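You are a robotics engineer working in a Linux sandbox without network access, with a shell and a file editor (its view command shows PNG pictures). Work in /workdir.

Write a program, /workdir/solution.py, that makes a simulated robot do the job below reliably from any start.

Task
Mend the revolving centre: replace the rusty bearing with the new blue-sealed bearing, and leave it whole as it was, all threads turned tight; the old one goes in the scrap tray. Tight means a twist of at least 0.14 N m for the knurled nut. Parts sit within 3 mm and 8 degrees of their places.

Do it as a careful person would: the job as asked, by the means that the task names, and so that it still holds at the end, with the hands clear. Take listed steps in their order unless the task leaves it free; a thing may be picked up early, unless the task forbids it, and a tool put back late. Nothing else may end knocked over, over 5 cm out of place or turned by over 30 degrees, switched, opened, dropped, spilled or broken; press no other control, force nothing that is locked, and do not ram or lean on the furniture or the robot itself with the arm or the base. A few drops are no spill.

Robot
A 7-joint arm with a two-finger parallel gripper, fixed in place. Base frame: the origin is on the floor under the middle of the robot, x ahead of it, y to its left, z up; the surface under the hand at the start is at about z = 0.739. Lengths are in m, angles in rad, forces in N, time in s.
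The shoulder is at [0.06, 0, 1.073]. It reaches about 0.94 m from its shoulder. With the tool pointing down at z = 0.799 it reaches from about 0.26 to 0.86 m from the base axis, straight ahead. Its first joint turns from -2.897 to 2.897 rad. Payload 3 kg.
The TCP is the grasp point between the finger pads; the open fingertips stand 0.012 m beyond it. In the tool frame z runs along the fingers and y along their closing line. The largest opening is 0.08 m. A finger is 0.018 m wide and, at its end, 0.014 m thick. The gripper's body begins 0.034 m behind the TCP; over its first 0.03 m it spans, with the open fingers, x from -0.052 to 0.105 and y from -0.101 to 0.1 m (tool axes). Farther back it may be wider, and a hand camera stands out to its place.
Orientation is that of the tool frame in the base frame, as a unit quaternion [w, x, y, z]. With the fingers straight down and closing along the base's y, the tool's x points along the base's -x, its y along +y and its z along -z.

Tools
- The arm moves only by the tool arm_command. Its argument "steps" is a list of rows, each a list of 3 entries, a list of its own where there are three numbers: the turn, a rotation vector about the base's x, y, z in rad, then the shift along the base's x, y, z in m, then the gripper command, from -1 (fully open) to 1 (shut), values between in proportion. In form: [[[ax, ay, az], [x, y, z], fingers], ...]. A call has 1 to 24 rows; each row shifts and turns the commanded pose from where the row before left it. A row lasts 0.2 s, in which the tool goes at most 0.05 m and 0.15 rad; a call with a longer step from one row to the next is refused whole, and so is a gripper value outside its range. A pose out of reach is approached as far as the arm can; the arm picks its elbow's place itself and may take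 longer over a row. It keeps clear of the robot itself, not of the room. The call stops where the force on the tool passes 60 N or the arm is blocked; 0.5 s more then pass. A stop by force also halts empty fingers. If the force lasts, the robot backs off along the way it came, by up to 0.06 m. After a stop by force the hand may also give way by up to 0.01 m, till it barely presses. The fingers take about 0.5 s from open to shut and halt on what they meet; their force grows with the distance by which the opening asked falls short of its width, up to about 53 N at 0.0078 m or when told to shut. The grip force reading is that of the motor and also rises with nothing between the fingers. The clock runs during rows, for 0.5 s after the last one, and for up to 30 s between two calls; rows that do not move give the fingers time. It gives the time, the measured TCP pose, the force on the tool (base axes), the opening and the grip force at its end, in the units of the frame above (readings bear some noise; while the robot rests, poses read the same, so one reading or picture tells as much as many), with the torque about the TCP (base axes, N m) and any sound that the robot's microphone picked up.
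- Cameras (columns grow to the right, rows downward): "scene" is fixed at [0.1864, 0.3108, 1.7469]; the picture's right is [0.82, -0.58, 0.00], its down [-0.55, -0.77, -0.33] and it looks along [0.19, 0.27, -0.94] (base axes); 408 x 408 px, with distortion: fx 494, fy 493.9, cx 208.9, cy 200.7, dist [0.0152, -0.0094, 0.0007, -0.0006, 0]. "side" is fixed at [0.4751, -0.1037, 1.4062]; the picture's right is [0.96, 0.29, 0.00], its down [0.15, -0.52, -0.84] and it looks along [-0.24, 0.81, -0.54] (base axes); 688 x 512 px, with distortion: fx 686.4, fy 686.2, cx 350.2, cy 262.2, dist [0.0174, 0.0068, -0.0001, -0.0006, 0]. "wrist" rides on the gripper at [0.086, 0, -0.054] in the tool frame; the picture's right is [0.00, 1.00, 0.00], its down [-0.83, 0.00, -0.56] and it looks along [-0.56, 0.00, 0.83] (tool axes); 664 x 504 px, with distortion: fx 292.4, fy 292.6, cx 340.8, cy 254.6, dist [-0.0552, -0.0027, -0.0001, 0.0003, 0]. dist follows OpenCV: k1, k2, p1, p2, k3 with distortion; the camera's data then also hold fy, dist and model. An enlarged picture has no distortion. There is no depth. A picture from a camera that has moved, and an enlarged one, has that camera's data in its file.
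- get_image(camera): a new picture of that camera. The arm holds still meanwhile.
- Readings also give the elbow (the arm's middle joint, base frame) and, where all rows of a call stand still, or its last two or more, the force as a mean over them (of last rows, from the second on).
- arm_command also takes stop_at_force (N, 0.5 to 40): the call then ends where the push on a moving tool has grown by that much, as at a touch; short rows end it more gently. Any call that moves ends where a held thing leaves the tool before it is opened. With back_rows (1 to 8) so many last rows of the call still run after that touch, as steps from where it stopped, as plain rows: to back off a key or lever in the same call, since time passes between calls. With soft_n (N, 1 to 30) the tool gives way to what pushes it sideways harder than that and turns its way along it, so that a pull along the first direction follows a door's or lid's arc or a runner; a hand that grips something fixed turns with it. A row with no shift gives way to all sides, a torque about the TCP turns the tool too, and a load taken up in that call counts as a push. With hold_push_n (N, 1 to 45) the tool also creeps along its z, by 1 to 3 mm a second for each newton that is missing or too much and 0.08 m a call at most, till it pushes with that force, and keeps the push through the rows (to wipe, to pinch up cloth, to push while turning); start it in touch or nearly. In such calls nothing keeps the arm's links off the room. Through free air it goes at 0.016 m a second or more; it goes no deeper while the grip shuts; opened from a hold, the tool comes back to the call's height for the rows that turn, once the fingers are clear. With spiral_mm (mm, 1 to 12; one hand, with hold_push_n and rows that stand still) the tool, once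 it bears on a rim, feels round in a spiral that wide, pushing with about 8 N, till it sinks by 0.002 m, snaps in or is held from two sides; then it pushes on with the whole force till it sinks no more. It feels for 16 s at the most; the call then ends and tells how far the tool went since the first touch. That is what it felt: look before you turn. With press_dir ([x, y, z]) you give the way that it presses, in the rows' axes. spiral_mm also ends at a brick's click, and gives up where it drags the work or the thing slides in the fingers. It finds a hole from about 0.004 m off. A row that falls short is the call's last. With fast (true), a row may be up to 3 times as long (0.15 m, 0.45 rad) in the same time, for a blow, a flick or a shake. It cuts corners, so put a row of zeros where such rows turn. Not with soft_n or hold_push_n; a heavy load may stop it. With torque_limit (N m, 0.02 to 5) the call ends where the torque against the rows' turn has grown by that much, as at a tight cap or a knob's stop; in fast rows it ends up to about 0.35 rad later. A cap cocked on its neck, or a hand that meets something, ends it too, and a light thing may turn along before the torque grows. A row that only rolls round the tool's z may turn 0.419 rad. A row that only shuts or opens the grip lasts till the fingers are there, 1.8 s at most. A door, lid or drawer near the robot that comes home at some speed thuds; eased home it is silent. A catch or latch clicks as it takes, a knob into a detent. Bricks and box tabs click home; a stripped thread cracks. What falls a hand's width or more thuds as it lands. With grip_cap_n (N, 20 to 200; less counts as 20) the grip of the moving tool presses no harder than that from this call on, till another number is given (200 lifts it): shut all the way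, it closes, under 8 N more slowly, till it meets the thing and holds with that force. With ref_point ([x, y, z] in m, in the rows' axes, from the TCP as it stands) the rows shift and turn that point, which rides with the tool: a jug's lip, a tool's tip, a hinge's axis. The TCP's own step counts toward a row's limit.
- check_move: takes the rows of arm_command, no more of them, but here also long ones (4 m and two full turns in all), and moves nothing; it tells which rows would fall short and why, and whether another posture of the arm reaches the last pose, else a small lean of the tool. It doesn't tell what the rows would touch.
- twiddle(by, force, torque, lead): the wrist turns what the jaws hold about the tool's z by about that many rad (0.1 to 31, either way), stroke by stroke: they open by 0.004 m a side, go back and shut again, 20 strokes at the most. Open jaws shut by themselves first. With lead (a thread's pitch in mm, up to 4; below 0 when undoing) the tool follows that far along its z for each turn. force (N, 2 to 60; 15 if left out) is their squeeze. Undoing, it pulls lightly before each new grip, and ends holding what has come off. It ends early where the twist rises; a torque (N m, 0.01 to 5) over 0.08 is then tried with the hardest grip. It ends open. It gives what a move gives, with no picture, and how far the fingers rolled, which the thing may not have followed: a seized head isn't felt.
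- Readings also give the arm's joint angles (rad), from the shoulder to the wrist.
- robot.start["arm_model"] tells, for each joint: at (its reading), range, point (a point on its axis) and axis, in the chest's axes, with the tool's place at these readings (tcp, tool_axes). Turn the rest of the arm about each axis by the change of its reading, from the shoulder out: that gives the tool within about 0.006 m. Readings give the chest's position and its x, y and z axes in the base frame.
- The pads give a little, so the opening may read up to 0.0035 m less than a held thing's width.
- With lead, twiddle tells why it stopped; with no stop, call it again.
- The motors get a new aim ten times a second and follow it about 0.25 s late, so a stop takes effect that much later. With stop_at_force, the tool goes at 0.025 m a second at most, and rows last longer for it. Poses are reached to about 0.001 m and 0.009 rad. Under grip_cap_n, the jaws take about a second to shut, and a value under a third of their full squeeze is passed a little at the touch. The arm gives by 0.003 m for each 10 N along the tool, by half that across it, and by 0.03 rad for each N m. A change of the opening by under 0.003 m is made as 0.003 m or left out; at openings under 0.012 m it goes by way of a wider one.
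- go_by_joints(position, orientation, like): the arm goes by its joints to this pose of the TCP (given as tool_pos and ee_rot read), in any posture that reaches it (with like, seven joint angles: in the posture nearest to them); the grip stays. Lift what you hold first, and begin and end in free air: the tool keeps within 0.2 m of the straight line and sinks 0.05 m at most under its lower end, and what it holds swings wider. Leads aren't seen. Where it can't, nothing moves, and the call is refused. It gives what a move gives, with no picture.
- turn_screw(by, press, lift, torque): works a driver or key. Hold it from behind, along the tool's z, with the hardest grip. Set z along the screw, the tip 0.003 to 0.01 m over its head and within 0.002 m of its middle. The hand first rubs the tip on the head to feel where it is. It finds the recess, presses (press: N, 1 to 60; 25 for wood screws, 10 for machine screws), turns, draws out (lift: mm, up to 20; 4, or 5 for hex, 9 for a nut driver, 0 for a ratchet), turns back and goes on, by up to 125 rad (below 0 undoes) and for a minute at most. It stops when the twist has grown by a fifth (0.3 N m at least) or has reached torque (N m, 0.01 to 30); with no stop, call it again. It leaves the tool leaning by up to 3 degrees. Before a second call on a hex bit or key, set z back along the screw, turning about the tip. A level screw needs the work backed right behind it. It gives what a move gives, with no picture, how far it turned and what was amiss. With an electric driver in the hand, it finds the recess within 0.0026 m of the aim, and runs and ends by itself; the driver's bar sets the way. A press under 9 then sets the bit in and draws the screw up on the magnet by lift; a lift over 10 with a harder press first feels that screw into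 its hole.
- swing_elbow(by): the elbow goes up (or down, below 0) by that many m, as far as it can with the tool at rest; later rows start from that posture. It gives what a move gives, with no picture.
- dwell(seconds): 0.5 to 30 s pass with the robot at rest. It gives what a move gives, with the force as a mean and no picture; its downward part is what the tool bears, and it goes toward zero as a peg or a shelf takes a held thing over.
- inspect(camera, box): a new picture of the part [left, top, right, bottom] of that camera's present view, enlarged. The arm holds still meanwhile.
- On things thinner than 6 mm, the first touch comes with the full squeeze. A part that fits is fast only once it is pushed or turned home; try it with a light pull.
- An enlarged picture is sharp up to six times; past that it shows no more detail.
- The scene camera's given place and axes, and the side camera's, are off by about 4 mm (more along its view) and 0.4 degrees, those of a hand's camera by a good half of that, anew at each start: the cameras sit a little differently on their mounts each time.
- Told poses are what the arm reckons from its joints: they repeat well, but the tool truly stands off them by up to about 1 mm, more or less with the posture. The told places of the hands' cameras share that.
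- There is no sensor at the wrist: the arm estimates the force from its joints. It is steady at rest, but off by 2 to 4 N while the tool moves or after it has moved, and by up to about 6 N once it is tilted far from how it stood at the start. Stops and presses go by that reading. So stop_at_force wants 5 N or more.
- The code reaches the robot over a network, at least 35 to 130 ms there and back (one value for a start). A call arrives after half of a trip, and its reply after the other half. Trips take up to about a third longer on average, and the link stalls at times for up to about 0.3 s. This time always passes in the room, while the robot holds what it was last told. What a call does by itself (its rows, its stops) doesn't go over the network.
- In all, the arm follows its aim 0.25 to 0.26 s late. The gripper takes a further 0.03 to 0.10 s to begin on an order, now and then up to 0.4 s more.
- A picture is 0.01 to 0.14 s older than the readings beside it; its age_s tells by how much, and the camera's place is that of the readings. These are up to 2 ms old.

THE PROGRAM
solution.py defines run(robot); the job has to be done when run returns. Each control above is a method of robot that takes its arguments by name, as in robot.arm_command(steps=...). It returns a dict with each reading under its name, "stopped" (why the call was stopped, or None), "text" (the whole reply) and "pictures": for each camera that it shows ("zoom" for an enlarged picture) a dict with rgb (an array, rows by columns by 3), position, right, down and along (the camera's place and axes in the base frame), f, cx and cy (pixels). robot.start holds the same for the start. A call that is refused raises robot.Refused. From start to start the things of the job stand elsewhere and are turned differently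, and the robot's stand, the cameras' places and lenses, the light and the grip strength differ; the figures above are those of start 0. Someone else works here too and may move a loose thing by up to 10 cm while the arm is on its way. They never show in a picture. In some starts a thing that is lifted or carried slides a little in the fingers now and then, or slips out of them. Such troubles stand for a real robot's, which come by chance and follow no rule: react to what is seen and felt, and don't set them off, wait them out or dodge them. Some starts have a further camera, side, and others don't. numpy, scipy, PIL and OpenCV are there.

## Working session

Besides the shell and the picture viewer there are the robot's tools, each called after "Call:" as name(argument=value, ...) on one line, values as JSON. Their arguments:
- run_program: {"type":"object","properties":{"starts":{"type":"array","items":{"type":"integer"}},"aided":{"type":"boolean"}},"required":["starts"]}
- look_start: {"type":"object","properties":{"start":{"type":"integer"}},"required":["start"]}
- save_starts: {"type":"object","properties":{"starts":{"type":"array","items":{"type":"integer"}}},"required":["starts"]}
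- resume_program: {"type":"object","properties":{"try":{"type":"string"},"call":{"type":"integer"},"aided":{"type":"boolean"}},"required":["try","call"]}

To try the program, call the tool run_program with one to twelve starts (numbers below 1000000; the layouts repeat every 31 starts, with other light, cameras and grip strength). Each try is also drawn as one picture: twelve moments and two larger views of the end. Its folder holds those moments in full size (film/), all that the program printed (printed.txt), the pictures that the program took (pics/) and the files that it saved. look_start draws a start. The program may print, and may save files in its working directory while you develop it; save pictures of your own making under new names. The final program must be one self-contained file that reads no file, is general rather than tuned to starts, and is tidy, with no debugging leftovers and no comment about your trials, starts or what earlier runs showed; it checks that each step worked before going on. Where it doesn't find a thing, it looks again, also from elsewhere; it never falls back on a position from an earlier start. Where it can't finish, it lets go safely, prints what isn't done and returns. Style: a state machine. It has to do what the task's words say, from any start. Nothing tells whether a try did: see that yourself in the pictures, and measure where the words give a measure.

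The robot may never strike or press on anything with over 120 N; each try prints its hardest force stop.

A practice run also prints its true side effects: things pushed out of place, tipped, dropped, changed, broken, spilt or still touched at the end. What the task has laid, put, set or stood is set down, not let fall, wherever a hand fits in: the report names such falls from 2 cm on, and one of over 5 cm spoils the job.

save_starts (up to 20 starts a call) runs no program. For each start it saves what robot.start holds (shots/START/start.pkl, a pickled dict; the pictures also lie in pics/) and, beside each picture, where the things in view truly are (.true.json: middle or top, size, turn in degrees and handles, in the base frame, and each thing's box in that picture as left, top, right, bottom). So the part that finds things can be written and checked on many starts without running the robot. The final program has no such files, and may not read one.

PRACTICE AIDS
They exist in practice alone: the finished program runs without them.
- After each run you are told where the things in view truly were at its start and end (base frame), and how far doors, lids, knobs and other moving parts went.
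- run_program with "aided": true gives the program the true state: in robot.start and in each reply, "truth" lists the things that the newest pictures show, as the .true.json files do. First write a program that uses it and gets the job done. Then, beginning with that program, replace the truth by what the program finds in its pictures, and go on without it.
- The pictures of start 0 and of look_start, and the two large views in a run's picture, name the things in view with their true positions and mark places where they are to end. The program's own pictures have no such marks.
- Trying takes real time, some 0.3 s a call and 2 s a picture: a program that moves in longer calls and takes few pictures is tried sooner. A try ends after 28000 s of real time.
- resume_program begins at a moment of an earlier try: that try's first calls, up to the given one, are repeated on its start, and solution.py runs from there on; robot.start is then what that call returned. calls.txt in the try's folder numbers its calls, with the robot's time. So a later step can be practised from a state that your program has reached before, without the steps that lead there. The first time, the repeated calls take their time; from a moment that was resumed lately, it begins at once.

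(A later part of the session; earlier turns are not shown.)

View /workdir/m.png

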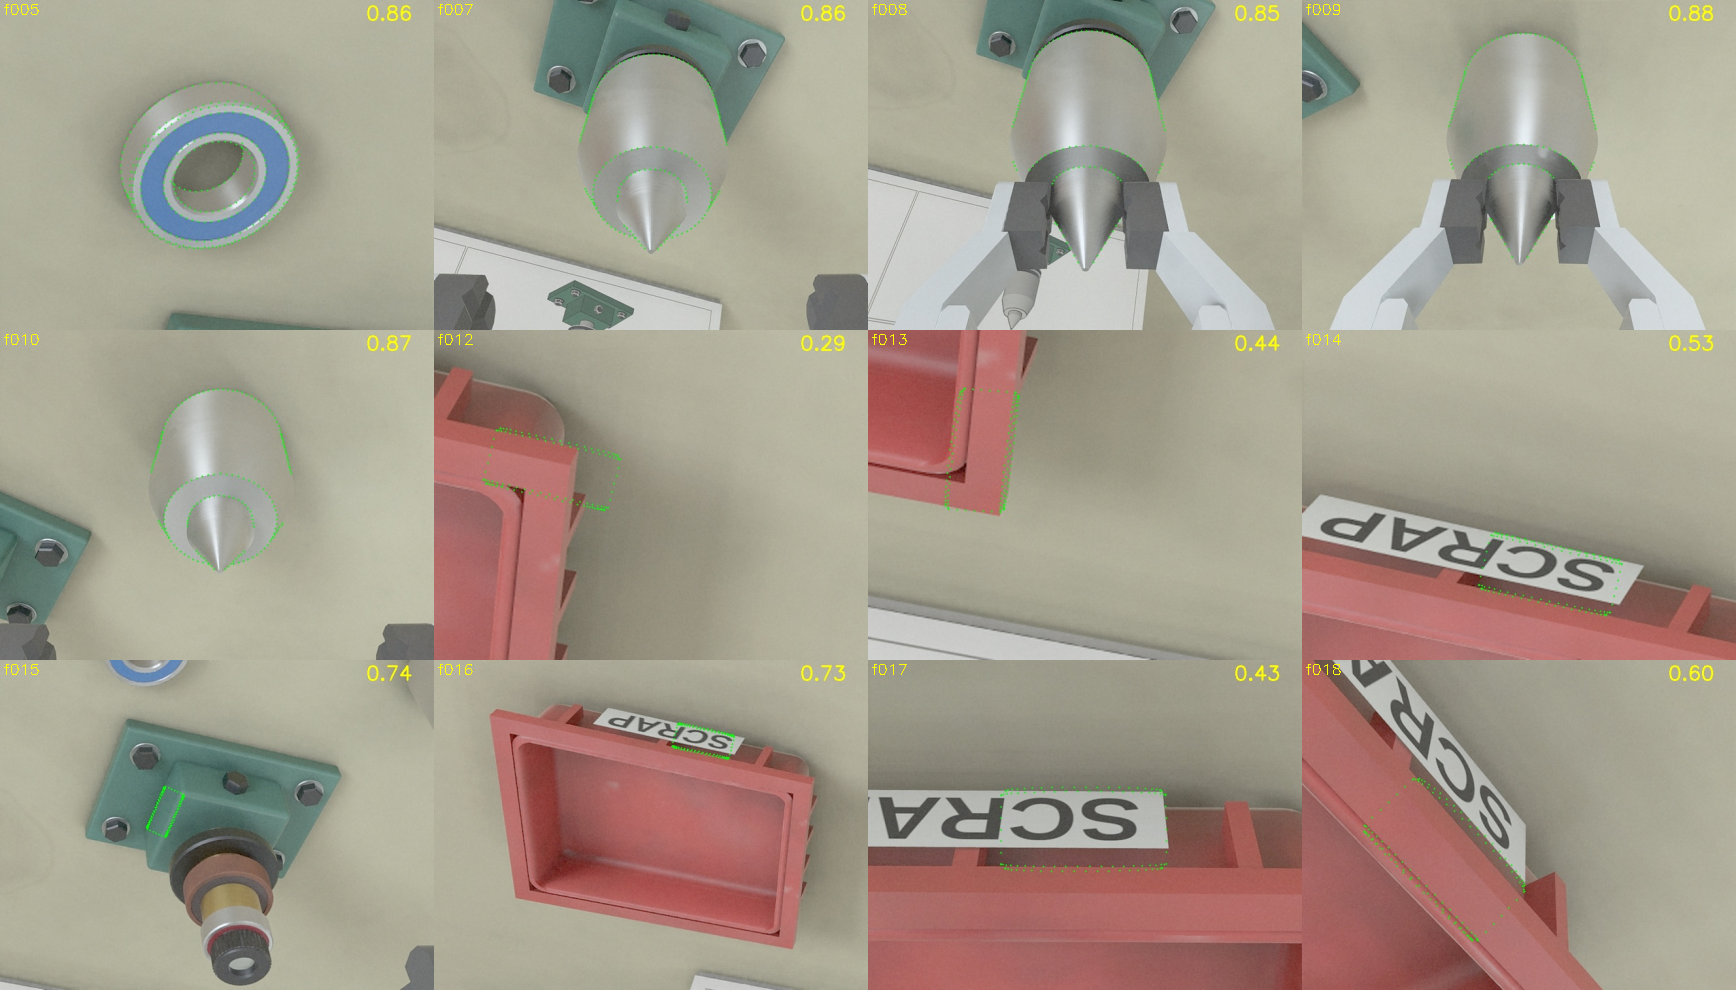

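```bash
cd /workdir && ls . src dev && cat src/00_head.py src/10_shapes.py
```

```text
.:
__pycache__
dev
m.png
m2.png
m_scene1.png
m_scene2.png
pics
runs
shots
solution.py
src
start0

dev:
base.py
build.sh
cal19.pkl
dbg.py
e1.py
e10.py
e11.py
e12.py
e13.py
e14.py
e15.py
e2.py
e3.py
e4.py
e5.py
e6.py
e7.py
e8.py
e9.py
lib.py
mont.py
pad19.pkl
tools.py

src:
00_head.py
10_shapes.py
20_vision.py
30_arm.py
40_bench.py
50_job.py
"""Mend the revolving centre: change its rusty bearing for the blue-sealed one.

A state machine takes the head, nut, red bearing and spacer off the spindle and parks them, lays the
rusty bearing in the scrap tray, and builds the centre up again round the new bearing. Every part is
measured by fitting its shape to the edges in the hand camera's pictures: before it is gripped, in
the hand, and after it is let go. Lengths are in metres; shapes are described in millimetres.
"""
from collections import namedtuple
from copy import copy
from enum import Enum, auto
from itertools import product

import cv2
import numpy as np
from scipy.optimize import minimize
from scipy.spatial import cKDTree
from scipy.spatial.transform import Rotation

MM = 1e-3
UP = np.array([0.0, 0.0, 1.0])
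FLAT = np.array([1.0, 1.0, 0.0])


class Dropped(Exception):
    """The held part has left the fingers."""


class Failure(Exception):
    """The job can't go on."""


# ---------------------------------------------------------------------------------------- geometry

def length(v):
    return np.linalg.norm(v, axis=-1)


def unit(v):
    return v / (length(v)[..., None] + 1e-12)


def wrap(angle, middle=0.0):
    return (angle - middle + np.pi) % (2 * np.pi) - np.pi + middle


def turn(vector):
    return Rotation.from_rotvec(vector).as_matrix()


def turn_vector(matrix):
    return Rotation.from_matrix(matrix).as_rotvec()


def heading(angle):
    return np.stack([np.cos(angle), np.sin(angle), 0 * angle], -1)


def circle(count):
    return heading(np.linspace(0, 2 * np.pi, count, endpoint=False))


def swing(a, b):
    """The shortest turn that takes direction a to direction b."""
    axis = np.cross(a, b)
    return turn(unit(axis) * np.arctan2(length(axis), a @ b))


def grid(x, y, z, step=1.5 * MM):
    """Points that fill a box of these half sizes round the origin."""
    counts = [int(half / step + 1e-6) for half in (x, y, z)]
    return np.array(list(product(*(range(-n, n + 1) for n in counts)))) * step


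class Pose:
    """A rigid placement: position p and axes R (columns)."""

    def __init__(self, p, R=None):
        self.p = np.array(p, float)
        self.R = np.eye(3) if R is None else R

    def __call__(self, points):
        return points @ self.R.T + self.p

    def __matmul__(self, other):
        return Pose(self(other.p), self.R @ other.R)

    def inverse(self):
        return Pose(-self.p @ self.R, self.R.T)

    def local(self, points):
        return (points - self.p) @ self.R

    def shifted(self, by):
        return Pose(self.p + by, self.R)

    def raised_to(self, z):
        return self.shifted(max(0.0, z - self.p[2]) * UP)

    def turned(self, matrix, about):
        return Pose(about + matrix @ (self.p - about), matrix @ self.R)

    @property
    def axis(self):
        return self.R[:, 2]

    @property
    def tilt(self):
        """Angle between the z axis and the vertical line."""
        return np.arccos(min(1.0, abs(self.R[2, 2])))


# ------------------------------------------------------------------------------------------ shapes

class Turned:
    """A body of revolution about z, with its origin in the middle of its foot.

    outline: (radius, z) of the outside from foot to top. circles: (radius, z) of the edges that show.
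    """

    def __init__(self, outline, circles=(), bore=0.0):
        self.outline = np.array(outline, float) * MM
        self.circles = np.array(circles, float) * MM
        self.bore = bore * MM
        self.shaft = 0.0
        self.radius, self.height = self.outline.max(0)
        self.middle = self.height / 2 * UP
        self.size = np.hypot(self.radius, self.height / 2)

    def on_shaft(self):
        """The same body with a shaft through its bore, which hides some of it."""
        shape = copy(self)
        shape.shaft = self.bore - 1 * MM
        return shape

    def hulls(self):
        return [np.vstack([r * circle(20) + z * UP for r, z in self.outline])]

    def holds(self, points, skin=0.08 * MM):
        r, z = length(points[..., :2]), points[..., 2]
        outer = [np.interp(z + dz, self.outline[:, 1], self.outline[:, 0], 0, 0) for dz in (-skin, skin)]
        return (r < np.minimum(*outer) - skin) & (r > self.bore + skin) | (r < self.shaft)

    def distance(self, points):
        profile = np.vstack([(0, 0), self.outline, (0, self.height)])
        side = np.diff(profile, axis=0)
        offset = np.c_[length(points[:, :2]), points[:, 2]][:, None] - profile[:-1]
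        share = np.clip(np.sum(offset * side, -1) / np.sum(side * side, -1), 0, 1)
        return length(offset - share[..., None] * side).min(1) * np.where(self.holds(points), -1, 1)

    def contour(self, eye):
        """Points and directions of the edges that can be seen from the eye."""
        points, directions = [], []
        for r, z in self.circles:
            out = circle(int(2.5 * r / MM) + 16)
            points.append(r * out + z * UP)
            directions.append(np.cross(UP, out))
        for (r0, z0), (r1, z1) in zip(self.outline, self.outline[1:]):
            if z1 - z0 < 3 * MM:
                continue
            cosine = (r0 + (r1 - r0) / (z1 - z0) * (eye[2] - z0)) / (length(eye[:2]) + 1e-9)
            for side in (-1, 1) if abs(cosine) < 1 else ():
                out = heading(np.arctan2(eye[1], eye[0]) + side * np.arccos(cosine))
                line = np.linspace(r0 * out + z0 * UP, r1 * out + z1 * UP, int((z1 - z0) / (2 * MM)) + 2)
                points.append(line[1:-1])
                directions.append(unit(line[2:] - line[:-2]))
        points, directions = np.vstack(points), np.vstack(directions)
        steps = np.geomspace(0.7 * MM, 70 * MM, 22)[:, None, None]
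        seen = ~self.holds(points + steps * unit(eye - points)).any(0)
        return points[seen], directions[seen]


class Boxes:
    """A body made of boxes, each given by its lowest and its highest corner."""

    def __init__(self, *boxes):
        self.boxes = np.array(boxes, float) * MM

    def hulls(self):
        return [np.array(list(product(*box.T))) for box in self.boxes]

    def distance(self, points):
        beyond = np.maximum(self.boxes[:, 0] - points[:, None], points[:, None] - self.boxes[:, 1])
        return (length(np.maximum(beyond, 0)) + np.minimum(beyond.max(-1), 0)).min(1)

    def surface(self, spacing):
        faces = []
        for low, high in self.boxes:
            lines = [np.linspace(a, b, int((b - a) / spacing) + 2) for a, b in zip(low, high)]
            points = np.array(list(product(*lines)))
            faces.append(points[(np.isclose(points, low) | np.isclose(points, high)).any(1)])
        return np.vstack(faces)


class Wire:
    """Straight edges, each given by its two ends."""

    def __init__(self, edges):
        lines = [np.linspace(a, b, 16) for a, b in edges]
        self.points = np.vstack([line[1:-1] for line in lines])
        self.directions = np.vstack([unit(line[2:] - line[:-2]) for line in lines])

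    def contour(self, eye):
        return self.points, self.directions


def ring(radius, bore, height, seal=(), chamfer=0.65):
    """A chamfered ring, alike on both faces; seal: the radii of further circles on them."""
    outline = [(radius - chamfer, 0), (radius, chamfer), (radius, height - chamfer), (radius - chamfer, height)]
    inside = [(bore, chamfer), (bore, height - chamfer)]
    return Turned(outline, outline + inside + list(product(seal, (0, height))), bore + chamfer)


# seat: height of the part's foot over the table when it is fitted. free: the height at which it is
# clear of that seat. grip: height of the TCP over its foot, and width: its width, in a straight grip.
Part = namedtuple("Part", "name shape seat free grip width")

HEAD = Part("head", Turned([(26.3, 0), (27, 0.7), (27, 40), (19, 57.2), (11, 57.21), (11, 63), (1, 80.7)],
                           [(27, 0.7), (19, 57.2), (11, 57.21)]), 67 * MM, 80 * MM, 70 * MM, 22 * MM)
NUT = Part("knurled nut", ring(13, 6.3, 12), 105 * MM, 111 * MM, 14.5 * MM, 26 * MM)
RED = Part("red-sealed bearing", ring(16, 7.55, 10, (14.2, 9.5)), 95 * MM, 106 * MM, 11 * MM, 32 * MM)
SPACER = Part("spacer", ring(14, 10.1, 16), 79 * MM, 96 * MM, 14.5 * MM, 28 * MM)
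RUSTY = Part("rusty bearing", ring(21, 10.1, 12, (18.4, 12.7)), 67 * MM, 96 * MM, 14.5 * MM, 42 * MM)
BLUE = RUSTY._replace(name="blue-sealed bearing")

SPINDLE = Turned([(27, 0), (27, 62), (17, 62.1), (17, 67), (10, 67.1), (10, 94.5), (7.5, 94.6), (6, 113.2)])
FIXTURE = Boxes([(-60, -39, 0), (60, 39, 10)], [(-30, -28, 0), (30, 28, 40)],
                [(-53, -33, 0), (53, 33, 18)], [(-7, -36, 0), (7, 36, 33)])
TRAY = Boxes([(-66, -51, 0), (66, 51, 6)], [(-70, -55, 6), (-61, 55, 35)], [(61, -55, 6), (70, 55, 35)],
             [(-70, -55, 6), (70, -46, 35)], [(-70, 46, 6), (70, 55, 35)])
TRAY_FLOOR = 6 * MM

# The leaflet is described in the plane of its sheet, which leans back from the middle of its foot.
LEAFLET = Boxes([(-215, -3, -5), (215, 300, 3)])
LEAFLET_SHEET = Pose(2 * MM * UP, turn([np.radians(62), 0, 0]))
LEAFLET_GREENS = [LEAFLET_SHEET(np.c_[outline, np.zeros(4)] * MM) for outline in (
    [(46, 15), (149, 15), (149, 82), (46, 82)], [(-141, 24), (-88, 14), (-73, 32), (-115, 46)],
    [(-203, 204), (-143, 190), (-123, 212), (-175, 230)])]

# The hand in the tool frame. A finger's y counts from the face of its pad.
FINGERTIP = 12.2 * MM
FINGER = Boxes([(-9, 0, -6), (9, 14.5, 12.2)], [(-10, 8, -14), (10, 21, -6)], [(-10.5, 12, -34), (10.5, 28, -14)])
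PALM = Boxes([(-22, -101, -64), (22, 101, -34)])
HAND_BACK = Boxes([(-30, -101, -100), (30, 101, -64)], [(-52, -20, -90), (-20, 20, -40)],
                  [(20, -8, -92), (70, 8, -56)], [(70, -15, -85), (105, 15, -42)],
                  [(-43, -43, -260), (43, 43, -100)], [(0, -80, -145), (80, 0, -108)])
PAD_EDGES = np.array([[(9, 1, 9.35), (9, 13, 9.35)], [(9, 9.45, 9), (9, 9.45, -5)], [(9, 14.3, 9), (9, 14.3, -5)],
                      [(8, 8.25, -5.7), (-8, 8.25, -5.7)], [(-9, 0.5, -5.55), (-9, 8, -5.55)]]) * MM
FINGER_POINTS = FINGER.surface(5 * MM)
BODY_POINTS = np.vstack([PALM.surface(8 * MM), HAND_BACK.surface(11 * MM)])


def both_fingers(points, opening):
    """Points of one finger, placed on the two fingers at this opening."""
    points = np.asarray(points) + [0, opening / 2, 0]
    return np.concatenate([points, points * [1, -1, 1]])
```

```bash
cd /workdir && cat src/20_vision.py src/30_arm.py
```

```text
# ------------------------------------------------------------------------------------------ vision

Fit = namedtuple("Fit", "pose score")
GOOD_FIT = 0.6      # share of a shape's edges that has to show in the picture


class View:
    """An enlarged picture (these have no distortion) with its camera."""

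    EDGE_TURN = 12.0    # pixels that count as much as half a radian between two edges
    DIRECTIONS = 12

    def __init__(self, picture):
        self.rgb = np.asarray(picture["rgb"], np.float32)
        self.camera = Pose(picture["position"], np.array([picture[k] for k in ("right", "down", "along")], float).T)
        self.f = picture["f"]
        self.middle = np.array([picture["cx"], picture["cy"]])
        self.hidden = np.zeros(self.rgb.shape[:2], bool)
        self.tool = None
        self._edges = None

    def project(self, points):
        local = self.camera.local(points)
        return self.middle + self.f * local[..., :2] / np.maximum(local[..., 2:], 0.01)

    def on_level(self, pixel, z):
        """Where the ray through a pixel reaches the height z."""
        ray = self.camera.R @ np.r_[(pixel - self.middle) / self.f, 1]
        return self.camera.p + ray * (z - self.camera.p[2]) / min(ray[2], -0.05)

    def scale(self, point):
        """Pixels per metre at a point."""
        return self.f / max(self.camera.local(point)[2], 0.01)

    def silhouette(self, hulls, pose, margin=0):
        """Mask of convex solids, widened by so many pixels."""
        mask = np.zeros(self.hidden.shape, np.uint8)
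        for points in hulls:
            outline = cv2.convexHull(np.round(self.project(pose(points)) * 8).astype(np.int32))
            cv2.fillConvexPoly(mask, outline, 1, shift=3)
        return (cv2.dilate(mask, None, iterations=margin) if margin else mask) > 0

    def lookup(self, mask, points):
        """The mask's values where these points appear; False outside the picture."""
        u, v = np.moveaxis(np.round(self.project(points)).astype(int), -1, 0)
        inside = (u >= 0) & (v >= 0) & (u < mask.shape[1]) & (v < mask.shape[0])
        return inside & mask[v * inside, u * inside]

    def gradient(self, blur):
        image = cv2.GaussianBlur(np.sqrt(self.rgb + 10), (0, 0), blur)
        gx, gy = (cv2.Sobel(image, cv2.CV_32F, *order) for order in ((1, 0), (0, 1)))
        strongest = np.argmax(gx * gx + gy * gy, 2)[..., None]
        return [100 * np.take_along_axis(g, strongest, 2)[..., 0] for g in (gx, gy)]

    def edge_key(self, pixels, normals):
        x, y = normals.T
        return np.c_[pixels, self.EDGE_TURN * np.c_[x * x - y * y, 2 * x * y]]

    @property
    def edges(self):
        """Search tree over the picture's edge points and their directions."""
        if self._edges is None:
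            gx, gy = self.gradient(1.3)
            floor = max(30.0, 4 * np.percentile(np.hypot(gx, gy), 30))
            found = cv2.Canny(gx.astype(np.int16), gy.astype(np.int16), floor, 1.8 * floor, L2gradient=True)
            v, u = np.nonzero((found > 0) & ~self.hidden)
            keys = self.edge_key(np.c_[u, v], unit(np.c_[gx[v, u], gy[v, u]]))
            self._edges = cKDTree(np.vstack([keys, np.zeros(4)]))
        return self._edges

    def direction(self, keys):
        return np.arctan2(keys[:, 3], keys[:, 2]) / (2 * np.pi) * self.DIRECTIONS

    def nearness(self, width):
        """For each edge direction a map that is 1 on such edges and 0 from width pixels away."""
        u, v = self.edges.data[:, :2].astype(int).T
        maps = []
        for k in range(self.DIRECTIONS):
            like = (self.direction(self.edges.data) - k + 1) % self.DIRECTIONS < 2
            blank = np.ones(self.hidden.shape, np.uint8)
            blank[v[like], u[like]] = 0
            distance = np.minimum(cv2.distanceTransform(blank, cv2.DIST_L2, 3), width)
            maps.append(np.pad(1 - (distance[1:-1, 1:-1] / width) ** 2, 1))
        return np.array(maps)

    def trace(self, shape, pose):
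        """A shape's visible edge points: in space, in the picture, and their normals there."""
        points, directions = shape.contour(pose.local(self.camera.p))
        ahead, points = pose(points + 1e-4 * directions), pose(points)
        pixels, seen = self.project(points), self.lookup(~self.hidden, points)
        normals = unit(self.project(ahead) - pixels)[:, ::-1] * [1, -1]
        return points[seen], pixels[seen], normals[seen]

    def coloured(self, colour):
        """Mask of what is red, green or blue, compared with the bulk of the picture."""
        r, g, b = np.moveaxis(np.log(cv2.GaussianBlur(self.rgb, (0, 0), 0.8) + 8), 2, 0)
        plain = ~self.hidden & (abs(r - g) < 0.35) & (g >= np.percentile(g, 30))
        red, blue = (c - g - np.median((c - g)[plain]) for c in (r, b))
        masks = {"red": red > 0.45, "green": (red < -0.17) & (blue < 0.35), "blue": (blue > 0.35) & (red < 0)}
        return masks[colour] & ~self.hidden

    def blobs(self, mask, z, smallest, largest):
        """Middles, at the height z, of the mask's patches whose extent lies in the given range."""
        mask = cv2.morphologyEx(mask.astype(np.uint8), cv2.MORPH_CLOSE, np.ones((3, 3)))
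        spots = []
        for outline in cv2.findContours(mask, cv2.RETR_LIST, cv2.CHAIN_APPROX_SIMPLE)[0]:
            pixel, radius = cv2.minEnclosingCircle(outline)
            spot = self.on_level(np.array(pixel), z)
            if cv2.contourArea(outline, oriented=True) < 0 and smallest < 2 * radius / self.scale(spot) < largest:
                spots.append(spot)
        return spots


def refine(shape, view, pose, slack):
    """Draw a shape onto the nearest edges. slack: how far it may go along and about its own axes."""
    start = pose
    for width in np.r_[np.geomspace(1.5, 0.25, 9), [0.25] * 3] * MM:
        points, pixels, normals = view.trace(shape, pose)
        sigma = max(1.5, width * view.scale(pose.p))
        distance, index = view.edges.query(view.edge_key(pixels, normals))
        gap = np.sum((view.edges.data[index, :2] - pixels) * normals, 1) / sigma
        weight = np.exp(-0.5 * gap ** 2) * (distance < 2 * sigma + 2)
        along = np.stack([np.sum((view.project(points + 1e-5 * axis) - pixels) * normals, 1) / 1e-5
                          for axis in pose.R.T], 1)
        slope = np.c_[along, np.cross(pose.local(points), along)] / sigma
        gone = np.r_[(pose.p - start.p) @ pose.R, turn_vector(start.R.T @ pose.R)]
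        stiffness = 1 / np.maximum(slack, 1e-6) ** 2
        step = np.linalg.solve(slope.T * weight @ slope + np.diag(stiffness), slope.T * weight @ gap - stiffness * gone)
        pose = pose @ Pose(step[:3], turn(step[3:]))
    return Fit(pose, weight.sum() / max(len(weight), 80))


def match(shape, view, guesses, shifts, slack):
    """Best fit of a shape's edges among the guessed poses, each tried with all the given shifts."""
    nearness = view.nearness(1.2 * MM * view.scale(guesses[0].p) + 1)
    trials = []
    for guess in guesses:
        points, pixels, normals = view.trace(shape, guess)
        some = slice(None, None, len(points) // 80 + 1)
        k = np.round(view.direction(view.edge_key(pixels, normals)[some])).astype(int) % view.DIRECTIONS
        u, v = np.moveaxis(np.round(view.project(points[some] + shifts[:, None])).astype(int), -1, 0)
        total = nearness[k, v.clip(0, nearness.shape[1] - 1), u.clip(0, nearness.shape[2] - 1)].sum(1)
        for _ in range(4):
            best = np.argmax(total)
            trials.append(Fit(guess.shifted(shifts[best]), total[best] / max(len(k), 30)))
            total[length(shifts - shifts[best]) < 2.5 * MM] = -1
    trials.sort(key=lambda trial: -trial.score)
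    return max((refine(shape, view, trial.pose, slack) for trial in trials[:10]), key=lambda fit: fit.score)


def match_colour(view, mask, hulls, guesses, covers=()):
    """Slide and turn a body on the table till its silhouette, less what covers it, lies on the mask."""
    def moved(guess, x):
        return guess.turned(turn(x[2] * 0.15 * UP), guess(hulls[0].mean(0))).shifted(x * 0.01 * FLAT)

    def share(pose):
        shown = view.silhouette(hulls, pose) & ~view.silhouette(covers, pose)
        hits = np.count_nonzero(shown & mask) + 0.5 * np.count_nonzero(shown & view.hidden)
        return hits / (np.count_nonzero(shown) + 50)

    fits = []
    for guess in sorted(guesses, key=share)[-3:]:
        best = minimize(lambda x: -share(moved(guess, x)), np.zeros(3), method="Nelder-Mead",
                        options={"initial_simplex": np.eye(4, 3), "xatol": 0.03, "fatol": 0.002})
        fits.append(Fit(moved(guess, best.x), -best.fun))
    return max(fits, key=lambda fit: fit.score, default=Fit(None, 0.0))


class Eyes:
    """Takes enlarged pictures. The hand camera's place is corrected by where it sees the finger pads."""

    def __init__(self, robot, arm):
        self.robot, self.arm = robot, arm
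        self.lenses = {name: robot.start["pictures"][name] for name in ("scene", "wrist")}
        self.mount = arm.pose.inverse() @ View(self.lenses["wrist"]).camera
        self.offset = np.zeros(3)

    def box(self, camera, point, radius):
        """The part of the camera's picture that holds a ball, or None if that is out of sight."""
        lens = View(self.lenses[camera])
        size = np.array(lens.hidden.shape[::-1])
        if point is None:
            return [0, 0, *size.tolist()]
        if camera == "wrist":
            lens.camera = self.arm.pose @ self.mount.shifted(self.offset)
        rim = point + radius * circle(12) @ swing(UP, unit(lens.camera.p - point)).T
        pixels = np.clip(lens.project(rim) - lens.middle, -1.5 * lens.f, 1.5 * lens.f)
        bend = self.lenses[camera].get("dist", [0.0])[0] * (length(pixels) / lens.f) ** 2
        pixels = np.clip(lens.middle + pixels * (1 + bend[:, None]), 0, size).astype(int)
        return np.r_[pixels.min(0), pixels.max(0)].tolist() if np.ptp(pixels, axis=0).min() >= 16 else None

    def look(self, point=None, radius=None, camera="wrist"):
        """A picture of a ball round the point, else of all that the camera sees."""
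        box = self.box(camera, point, radius) or self.box(camera, None, None)
        view = View(self.robot.inspect(camera=camera, box=box)["pictures"]["zoom"])
        if camera == "wrist":
            view.tool = view.camera @ self.mount.inverse()
            view.camera = view.camera.shifted(view.tool.R @ self.offset)
            view.hidden = view.silhouette([*both_fingers(FINGER.hulls(), self.arm.opening), *PALM.hulls()], view.tool, 2)
        return view

    def calibrate(self):
        self.offset = np.zeros(3)
        view = self.look(self.arm.pose.p, self.arm.opening / 2 + 0.018)
        view.hidden[:] = False
        pads = Wire(both_fingers(PAD_EDGES, self.arm.opening))
        fit = match(pads, view, [view.tool], grid(0.012, 0.012, 0.012), [0.01] * 3 + [0] * 3)
        self.offset = -view.tool.local(fit.pose.p)
        return fit.score > 0.7


# --------------------------------------------------------------------------------------------- arm

SHOULDER = np.array([0.06, 0.0, 1.073])
UPPER_ARM, FOREARM, WRIST_OFFSET, HAND_LENGTH = 0.3266, 0.3928, 0.088, 0.2069
ROLL_RANGE = (-1.6, 3.0)    # usable yaw of the hand, counted from the direction of the arm
WIDE_OPEN = 0.08


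def azimuth(point):
    return np.arctan2(point[1] - SHOULDER[1], point[0] - SHOULDER[0])


def hand_pose(position, roll=0.0, lean=0.0):
    """Fingers down. With no roll the camera is on the robot's side; a positive lean lifts it."""
    return Pose(position, turn((azimuth(position) + roll) * UP) @ turn([0, np.pi + lean, 0]))


def roll_of(pose):
    return wrap(np.arctan2(-pose.R[0, 1], pose.R[1, 1]) - azimuth(pose.p), np.mean(ROLL_RANGE))


def within_reach(pose):
    """Whether the arm, elbow up, takes this pose without stretching out or straightening its wrist."""
    forearm = heading(azimuth(pose.p))
    for _ in range(4):
        across = unit(forearm - (forearm @ pose.axis) * pose.axis)
        span = pose.p - HAND_LENGTH * pose.axis - WRIST_OFFSET * across - SHOULDER
        bend = np.arccos(min(1.0, (span @ span + FOREARM ** 2 - UPPER_ARM ** 2) / (2 * length(span) * FOREARM)))
        forearm = turn(bend * unit(np.cross(UP, span))) @ unit(span)
    roll = wrap(np.arctan2(-across @ pose.R[:, 1], -across @ pose.R[:, 0]), np.mean(ROLL_RANGE))
    return (0.28 < length(span) < 0.71 and -0.6 < forearm @ pose.axis < 0.93
            and ROLL_RANGE[0] - 0.2 < roll < ROLL_RANGE[1] + 0.3)


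def between(start, goal, step=0.045, turn_step=0.14):
    """Poses on the way to a goal; the hand rolls the way round that the wrist can."""
    yaw = roll_of(goal) + azimuth(goal.p) - roll_of(start) - azimuth(start.p)
    rest = turn_vector(turn(-yaw * UP) @ goal.R @ start.R.T)
    count = int(max(length(goal.p - start.p) / step, (length(rest) + abs(yaw)) / turn_step)) + 1
    return [Pose(start.p + s * (goal.p - start.p), turn(s * yaw * UP) @ turn(s * rest) @ start.R)
            for s in np.arange(1, count + 1) / count]


class Arm:
    """Moves the hand. pose is where it is; aim is where it would be if nothing pushed on it."""

    def __init__(self, robot):
        self.robot = robot
        self.read(robot.start)
        self.aim = self.pose
        self.jaws = WIDE_OPEN
        self.held_width = None

    def read(self, reply):
        w, x, y, z = reply["ee_rot"]
        self.pose = Pose(reply["tool_pos"], Rotation.from_quat([x, y, z, w]).as_matrix())
        self.force = np.array(reply["force"], float)
        self.opening = reply["opening"]

    def follow(self, poses, **options):
        """Go through the poses, one a row. Returns why the arm stopped early, or None."""
        stopped = None
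        while poses and not stopped:
            rows = []
            for pose in poses[:24]:
                rows.append([turn_vector(pose.R @ self.aim.R.T).round(6).tolist(),
                             (pose.p - self.aim.p).round(6).tolist(), 1 - 2 * float(self.jaws) / WIDE_OPEN])
                self.aim = pose
            reply = self.robot.arm_command(steps=rows, **options)
            self.read(reply)
            poses, stopped = poses[24:], reply["stopped"]
            if not stopped and (length(self.pose.p - self.aim.p) > 0.02
                                or length(turn_vector(self.pose.R @ self.aim.R.T)) > 0.15):
                stopped = "the arm fell short"
        if stopped:
            self.aim = self.pose
        if self.held_width and (self.opening < self.held_width - 5 * MM or "left the tool" in (stopped or "")):
            self.held_width = None
            raise Dropped
        return stopped

    def move(self, *goals):
        poses = [self.aim]
        for goal in goals:
            if goal is goals[-1] or length(goal.p - poses[-1].p) > 1e-4 or not np.allclose(goal.R, poses[-1].R):
                poses += between(poses[-1], goal)
        return self.follow(poses[1:] + poses[-1:])

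    def feel(self, goal, step=3 * MM, force=8):
        """Go slowly toward a goal, but stop at a touch."""
        return self.follow(between(self.aim, goal, step), stop_at_force=force)

    def settle(self):
        """In free air: take out the last error of the pose."""
        goal = self.aim
        for _ in range(4):
            shift, spin = goal.p - self.pose.p, turn_vector(goal.R @ self.pose.R.T)
            if length(shift) < 0.5 * MM and length(spin) < 0.008 or length(shift) > 0.02:
                break
            self.follow([Pose(goal.p + 0.7 * shift, turn(0.7 * spin) @ goal.R)])
            self.aim = goal

    def roll_to(self, roll):
        """Spin the upright hand about its own axis."""
        by = roll - roll_of(self.aim)
        count = int(abs(by) / 0.4) + 1
        self.follow([self.aim.turned(turn(by * k / count * UP), self.aim.p) for k in range(1, count + 1)])

    def set_jaws(self, opening):
        self.held_width = None
        if self.jaws != opening:
            self.jaws = opening
            self.follow([self.aim])

    def shut(self, width, squeeze=WIDE_OPEN):
        """Close on something of this width; tells whether it is there."""
        self.set_jaws(max(0.0, width - squeeze))
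        if -4.5 * MM < self.opening - width < 2 * MM:
            self.held_width = self.opening
        return self.held_width is not None

    def twiddle(self, **options):
        reply = self.robot.twiddle(**options)
        self.read(reply)
        self.aim, self.jaws, self.held_width = self.pose, self.opening, None
        return reply["text"]
```

```bash
cd /workdir && cat src/40_bench.py
```

```text
# ------------------------------------------------------------------------------------------- bench

Grasp = namedtuple("Grasp", "pose width opening")


class Bench:
    """What is known about the things on the table, and the plans that follow from it."""

    def __init__(self):
        self.fixture = None     # the origin lies on the table, under the spindle
        self.tray = None
        self.leaflet = None
        self.places = {}        # poses of the parts that are neither held nor lost
        self.bare_table = []    # views, each with its mask of bare table

    @property
    def table(self):
        return self.fixture.p[2]

    def things(self):
        things = [(FIXTURE, self.fixture), (SPINDLE, self.fixture), (TRAY, self.tray),
                  (LEAFLET, self.leaflet and self.leaflet @ LEAFLET_SHEET)]
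        things += [(part.shape, pose) for part, pose in self.places.items()]
        return [(shape, pose) for shape, pose in things if pose is not None]

    def on_spindle(self, part, pose):
        offset = pose.p - self.fixture.p
        return length(offset[:2]) < 5 * MM and pose.tilt < 0.3 and part.seat - 4 * MM < offset[2] < 116 * MM

    def in_tray(self, part, pose):
        x, y, z = self.tray.local(pose(part.shape.middle))
        return abs(x) < 0.05 and abs(y) < 0.035 and z < 0.02 and pose.tilt < 0.15

    def distance(self, points):
        """Distance of each point from the nearest thing."""
        return np.min([shape.distance(pose.local(points)) for shape, pose in self.things()], 0)

    def room(self, hand, opening):
        """Clearance of the hand's body, which is known less well, or of its fingers if that is less."""
        body = hand(BODY_POINTS)
        fingers = self.distance(hand(both_fingers(FINGER_POINTS, opening))).min()
        above = body[:, 2].min() - self.table - 4 * MM
        if min(fingers, above) < 0:
            return min(fingers, above)
        return min(fingers, above, self.distance(body).min() - 4 * MM)

    def way(self, start, goal, opening, load=()):
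        """The lowest way between two poses that passes over everything; load: points that the hand holds."""
        points = np.vstack([BODY_POINTS[::2], both_fingers(FINGER_POINTS, opening), *load])
        level = min(start.p[2], goal.p[2])
        if length((goal.p - start.p)[:2]) > 5 * MM or length(turn_vector(goal.R @ start.R.T)) > 0.06:
            while level < self.table + 0.24 and any(
                    self.distance(pose(points)).min() < 5 * MM or pose(points)[:, 2].min() < self.table + 5 * MM
                    for pose in between(start.raised_to(level), goal.raised_to(level), 0.012)):
                level += 8 * MM
        return [start.raised_to(level), goal.raised_to(level), goal]

    def map_table(self, view):
        """Note where a view shows bare table: the smooth patch that reaches round the fixture."""
        steep = np.hypot(*view.gradient(1.0))
        smooth = (steep < max(60.0, 6 * np.percentile(steep, 25))) & ~view.hidden
        smooth = cv2.erode(smooth.astype(np.uint8), None)
        _, labels, stats, _ = cv2.connectedComponentsWithStats(smooth, connectivity=4)
        around = self.fixture.p + grid(0.25, 0.25, 0, 0.01)
        largest = 1 + np.argsort(-stats[1:, cv2.CC_STAT_AREA])[:5]
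        bare = labels == max(largest, key=lambda label: view.lookup(labels == label, around).sum())
        bare = cv2.morphologyEx(bare.astype(np.uint8), cv2.MORPH_CLOSE, np.ones((7, 7))) > 0
        self.bare_table.append((view, bare))
        return bare

    def strays(self, view):
        """Places on the table where a view shows something that isn't accounted for."""
        odd = ~self.map_table(view) & ~view.hidden
        for shape, pose in self.things():
            odd &= ~view.silhouette(shape.hulls(), pose, 3)
        odd = cv2.morphologyEx(odd.astype(np.uint8), cv2.MORPH_OPEN, np.ones((7, 7)))
        spots = view.blobs(odd, self.table + 0.012, 0.015, 0.16)
        return [spot for spot in spots if 0.25 < length((spot - SHOULDER)[:2]) < 0.95]

    def viewpoints(self, part, pose, roll):
        """Poses of the hand from which its camera sees a part from near by."""
        top = pose(part.shape.middle) * FLAT + pose(part.shape.hulls()[0])[:, 2].max() * UP
        if self.on_spindle(part, pose):
            over = self.fixture.p * FLAT + max(top[2] + 0.025, self.table + SPINDLE.height + 0.02) * UP
            yield from (hand_pose(over, r) for r in (roll, 1.0, -1.0))
            return
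        for r in (roll, 1.0, -1.0):
            hands = (hand_pose(top + rise * UP - back * heading(azimuth(top)), r)
                     for rise, back in product((0.035, 0.07, 0.11, 0.17), (0, 0.03, 0.06, 0.09, 0.13, -0.05))
                     if abs(back) < rise)
            hand = next((hand for hand in hands if within_reach(hand) and self.room(hand, WIDE_OPEN) > 0.012), None)
            if hand:
                yield hand

    def grasps(self, part, pose):
        """Ways to take a loose part across its diameter, as (cost, pose of the hand, width)."""
        lowest = pose(part.shape.hulls()[0])[:, 2].min()
        middle = pose(0.028 * UP if part is HEAD else part.shape.middle)
        if pose.tilt < 0.1:
            rolls = np.arange(ROLL_RANGE[0], ROLL_RANGE[1] + 0.3, 0.2)
        else:
            along = np.arctan2(pose.axis[1], pose.axis[0]) - azimuth(middle)
            rolls = wrap(along + np.array([0, np.pi]), np.mean(ROLL_RANGE))
        for roll, lean, aside in product(rolls, np.arange(-7, 8) * 0.1, (0, 4 * MM, -4 * MM)):
            hand = hand_pose(middle, roll, lean)
            pitch = np.arctan2(pose.axis @ hand.R[:, 0], -pose.axis @ hand.axis)
            width, depth = part.width, part.grip - pose.local(middle)[2]
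            if part is not HEAD:
                pitch = wrap(2 * pitch) / 2
            elif abs(pitch) > 0.08:
                width, depth = 2 * part.shape.radius, 8 * MM
            over_floor = (9 * MM * abs(np.sin(lean)) + aside * np.sin(lean) + lowest + MM - middle[2]) / np.cos(lean)
            depth = max(depth, FINGERTIP + over_floor)
            cost = (pitch if pitch > 0 else -1.5 * pitch) + 0.03 * abs(roll) + 60 * abs(aside)
            yield cost, hand @ Pose([-aside, 0, -depth]), width

    def plan_grasp(self, part):
        """The squarest grasp that has room, or None."""
        pose = self.places[part]
        if self.on_spindle(part, pose):
            return Grasp(hand_pose(pose(part.grip * UP)), part.width, part.width + 0.014)
        best, lowest_cost = None, np.inf
        del self.places[part]
        for cost, hand, width in sorted(self.grasps(part, pose), key=lambda grasp: grasp[0]):
            if cost >= lowest_cost:
                break
            if not within_reach(hand) or part.shape.distance(pose.local(hand(BODY_POINTS))).min() < 2 * MM:
                continue
            for play, penalty in ((0.016, 0.0), (0.007, 0.05)):
                room = self.room(hand, width + play)
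                total = cost + penalty + 40 * max(0.0, 8 * MM - room)
                if room > 0.5 * MM and total < lowest_cost:
                    best, lowest_cost = Grasp(hand, width, width + play), total
        self.places[part] = pose
        return best

    def parking_spots(self, part, near):
        """Free places on the table where the hand can work from any side, the nearest first."""
        spots = self.fixture.p + grid(0.4, 0.4, 0, 0.02)
        reach = length((spots - SHOULDER)[:, :2])
        patch = spots[:, None] + np.vstack([0.05 * circle(16), 0.025 * circle(8), np.zeros(3)])
        bare = np.any([view.lookup(mask, patch) for view, mask in self.bare_table], 0).all(1)
        free = bare & (0.45 < reach) & (reach < 0.75) & (length(spots - self.fixture.p) > 0.145)
        free &= self.distance(spots + 0.01 * UP) > part.shape.radius + 0.045
        for other, pose in self.places.items():
            if HEAD in (part, other):
                free &= length((spots - pose.p)[:, :2]) > 0.15
        if part is HEAD:
            free &= length(spots - self.tray.p) > 0.16
        return sorted(spots[free], key=lambda spot: length((spot - near)[:2]))

    def plan_set_down(self, part, hold, opening, spots, roll):
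        """A pose of the hand that rests the held part, as upright as it can, on one of the spots."""
        pitch = np.arctan2(hold.axis[0], -hold.axis[2])
        rolls = sorted(np.r_[roll, np.arange(*ROLL_RANGE, 0.3)], key=lambda r: abs(r - roll))
        for lean in np.linspace(pitch, 0, int(abs(pitch) / 0.08) + 1):
            for spot, r in product(spots, rolls):
                hand = hand_pose(spot, r, lean)
                held = hand @ hold
                foot = held(part.shape.middle) * FLAT + held(part.shape.hulls()[0])[:, 2].min() * UP
                hand = hand.shifted(spot - foot)
                tips = hand(both_fingers(FINGER_POINTS, opening))[:, 2].min()
                hand = hand.shifted(max(0.0, spot[2] - tips) * UP)
                if hand(BODY_POINTS)[:, 2].min() < self.table + 5 * MM:
                    break
                if within_reach(hand) and self.room(hand.shifted(4 * MM * UP), opening) > 3 * MM:
                    return hand
        return None
```

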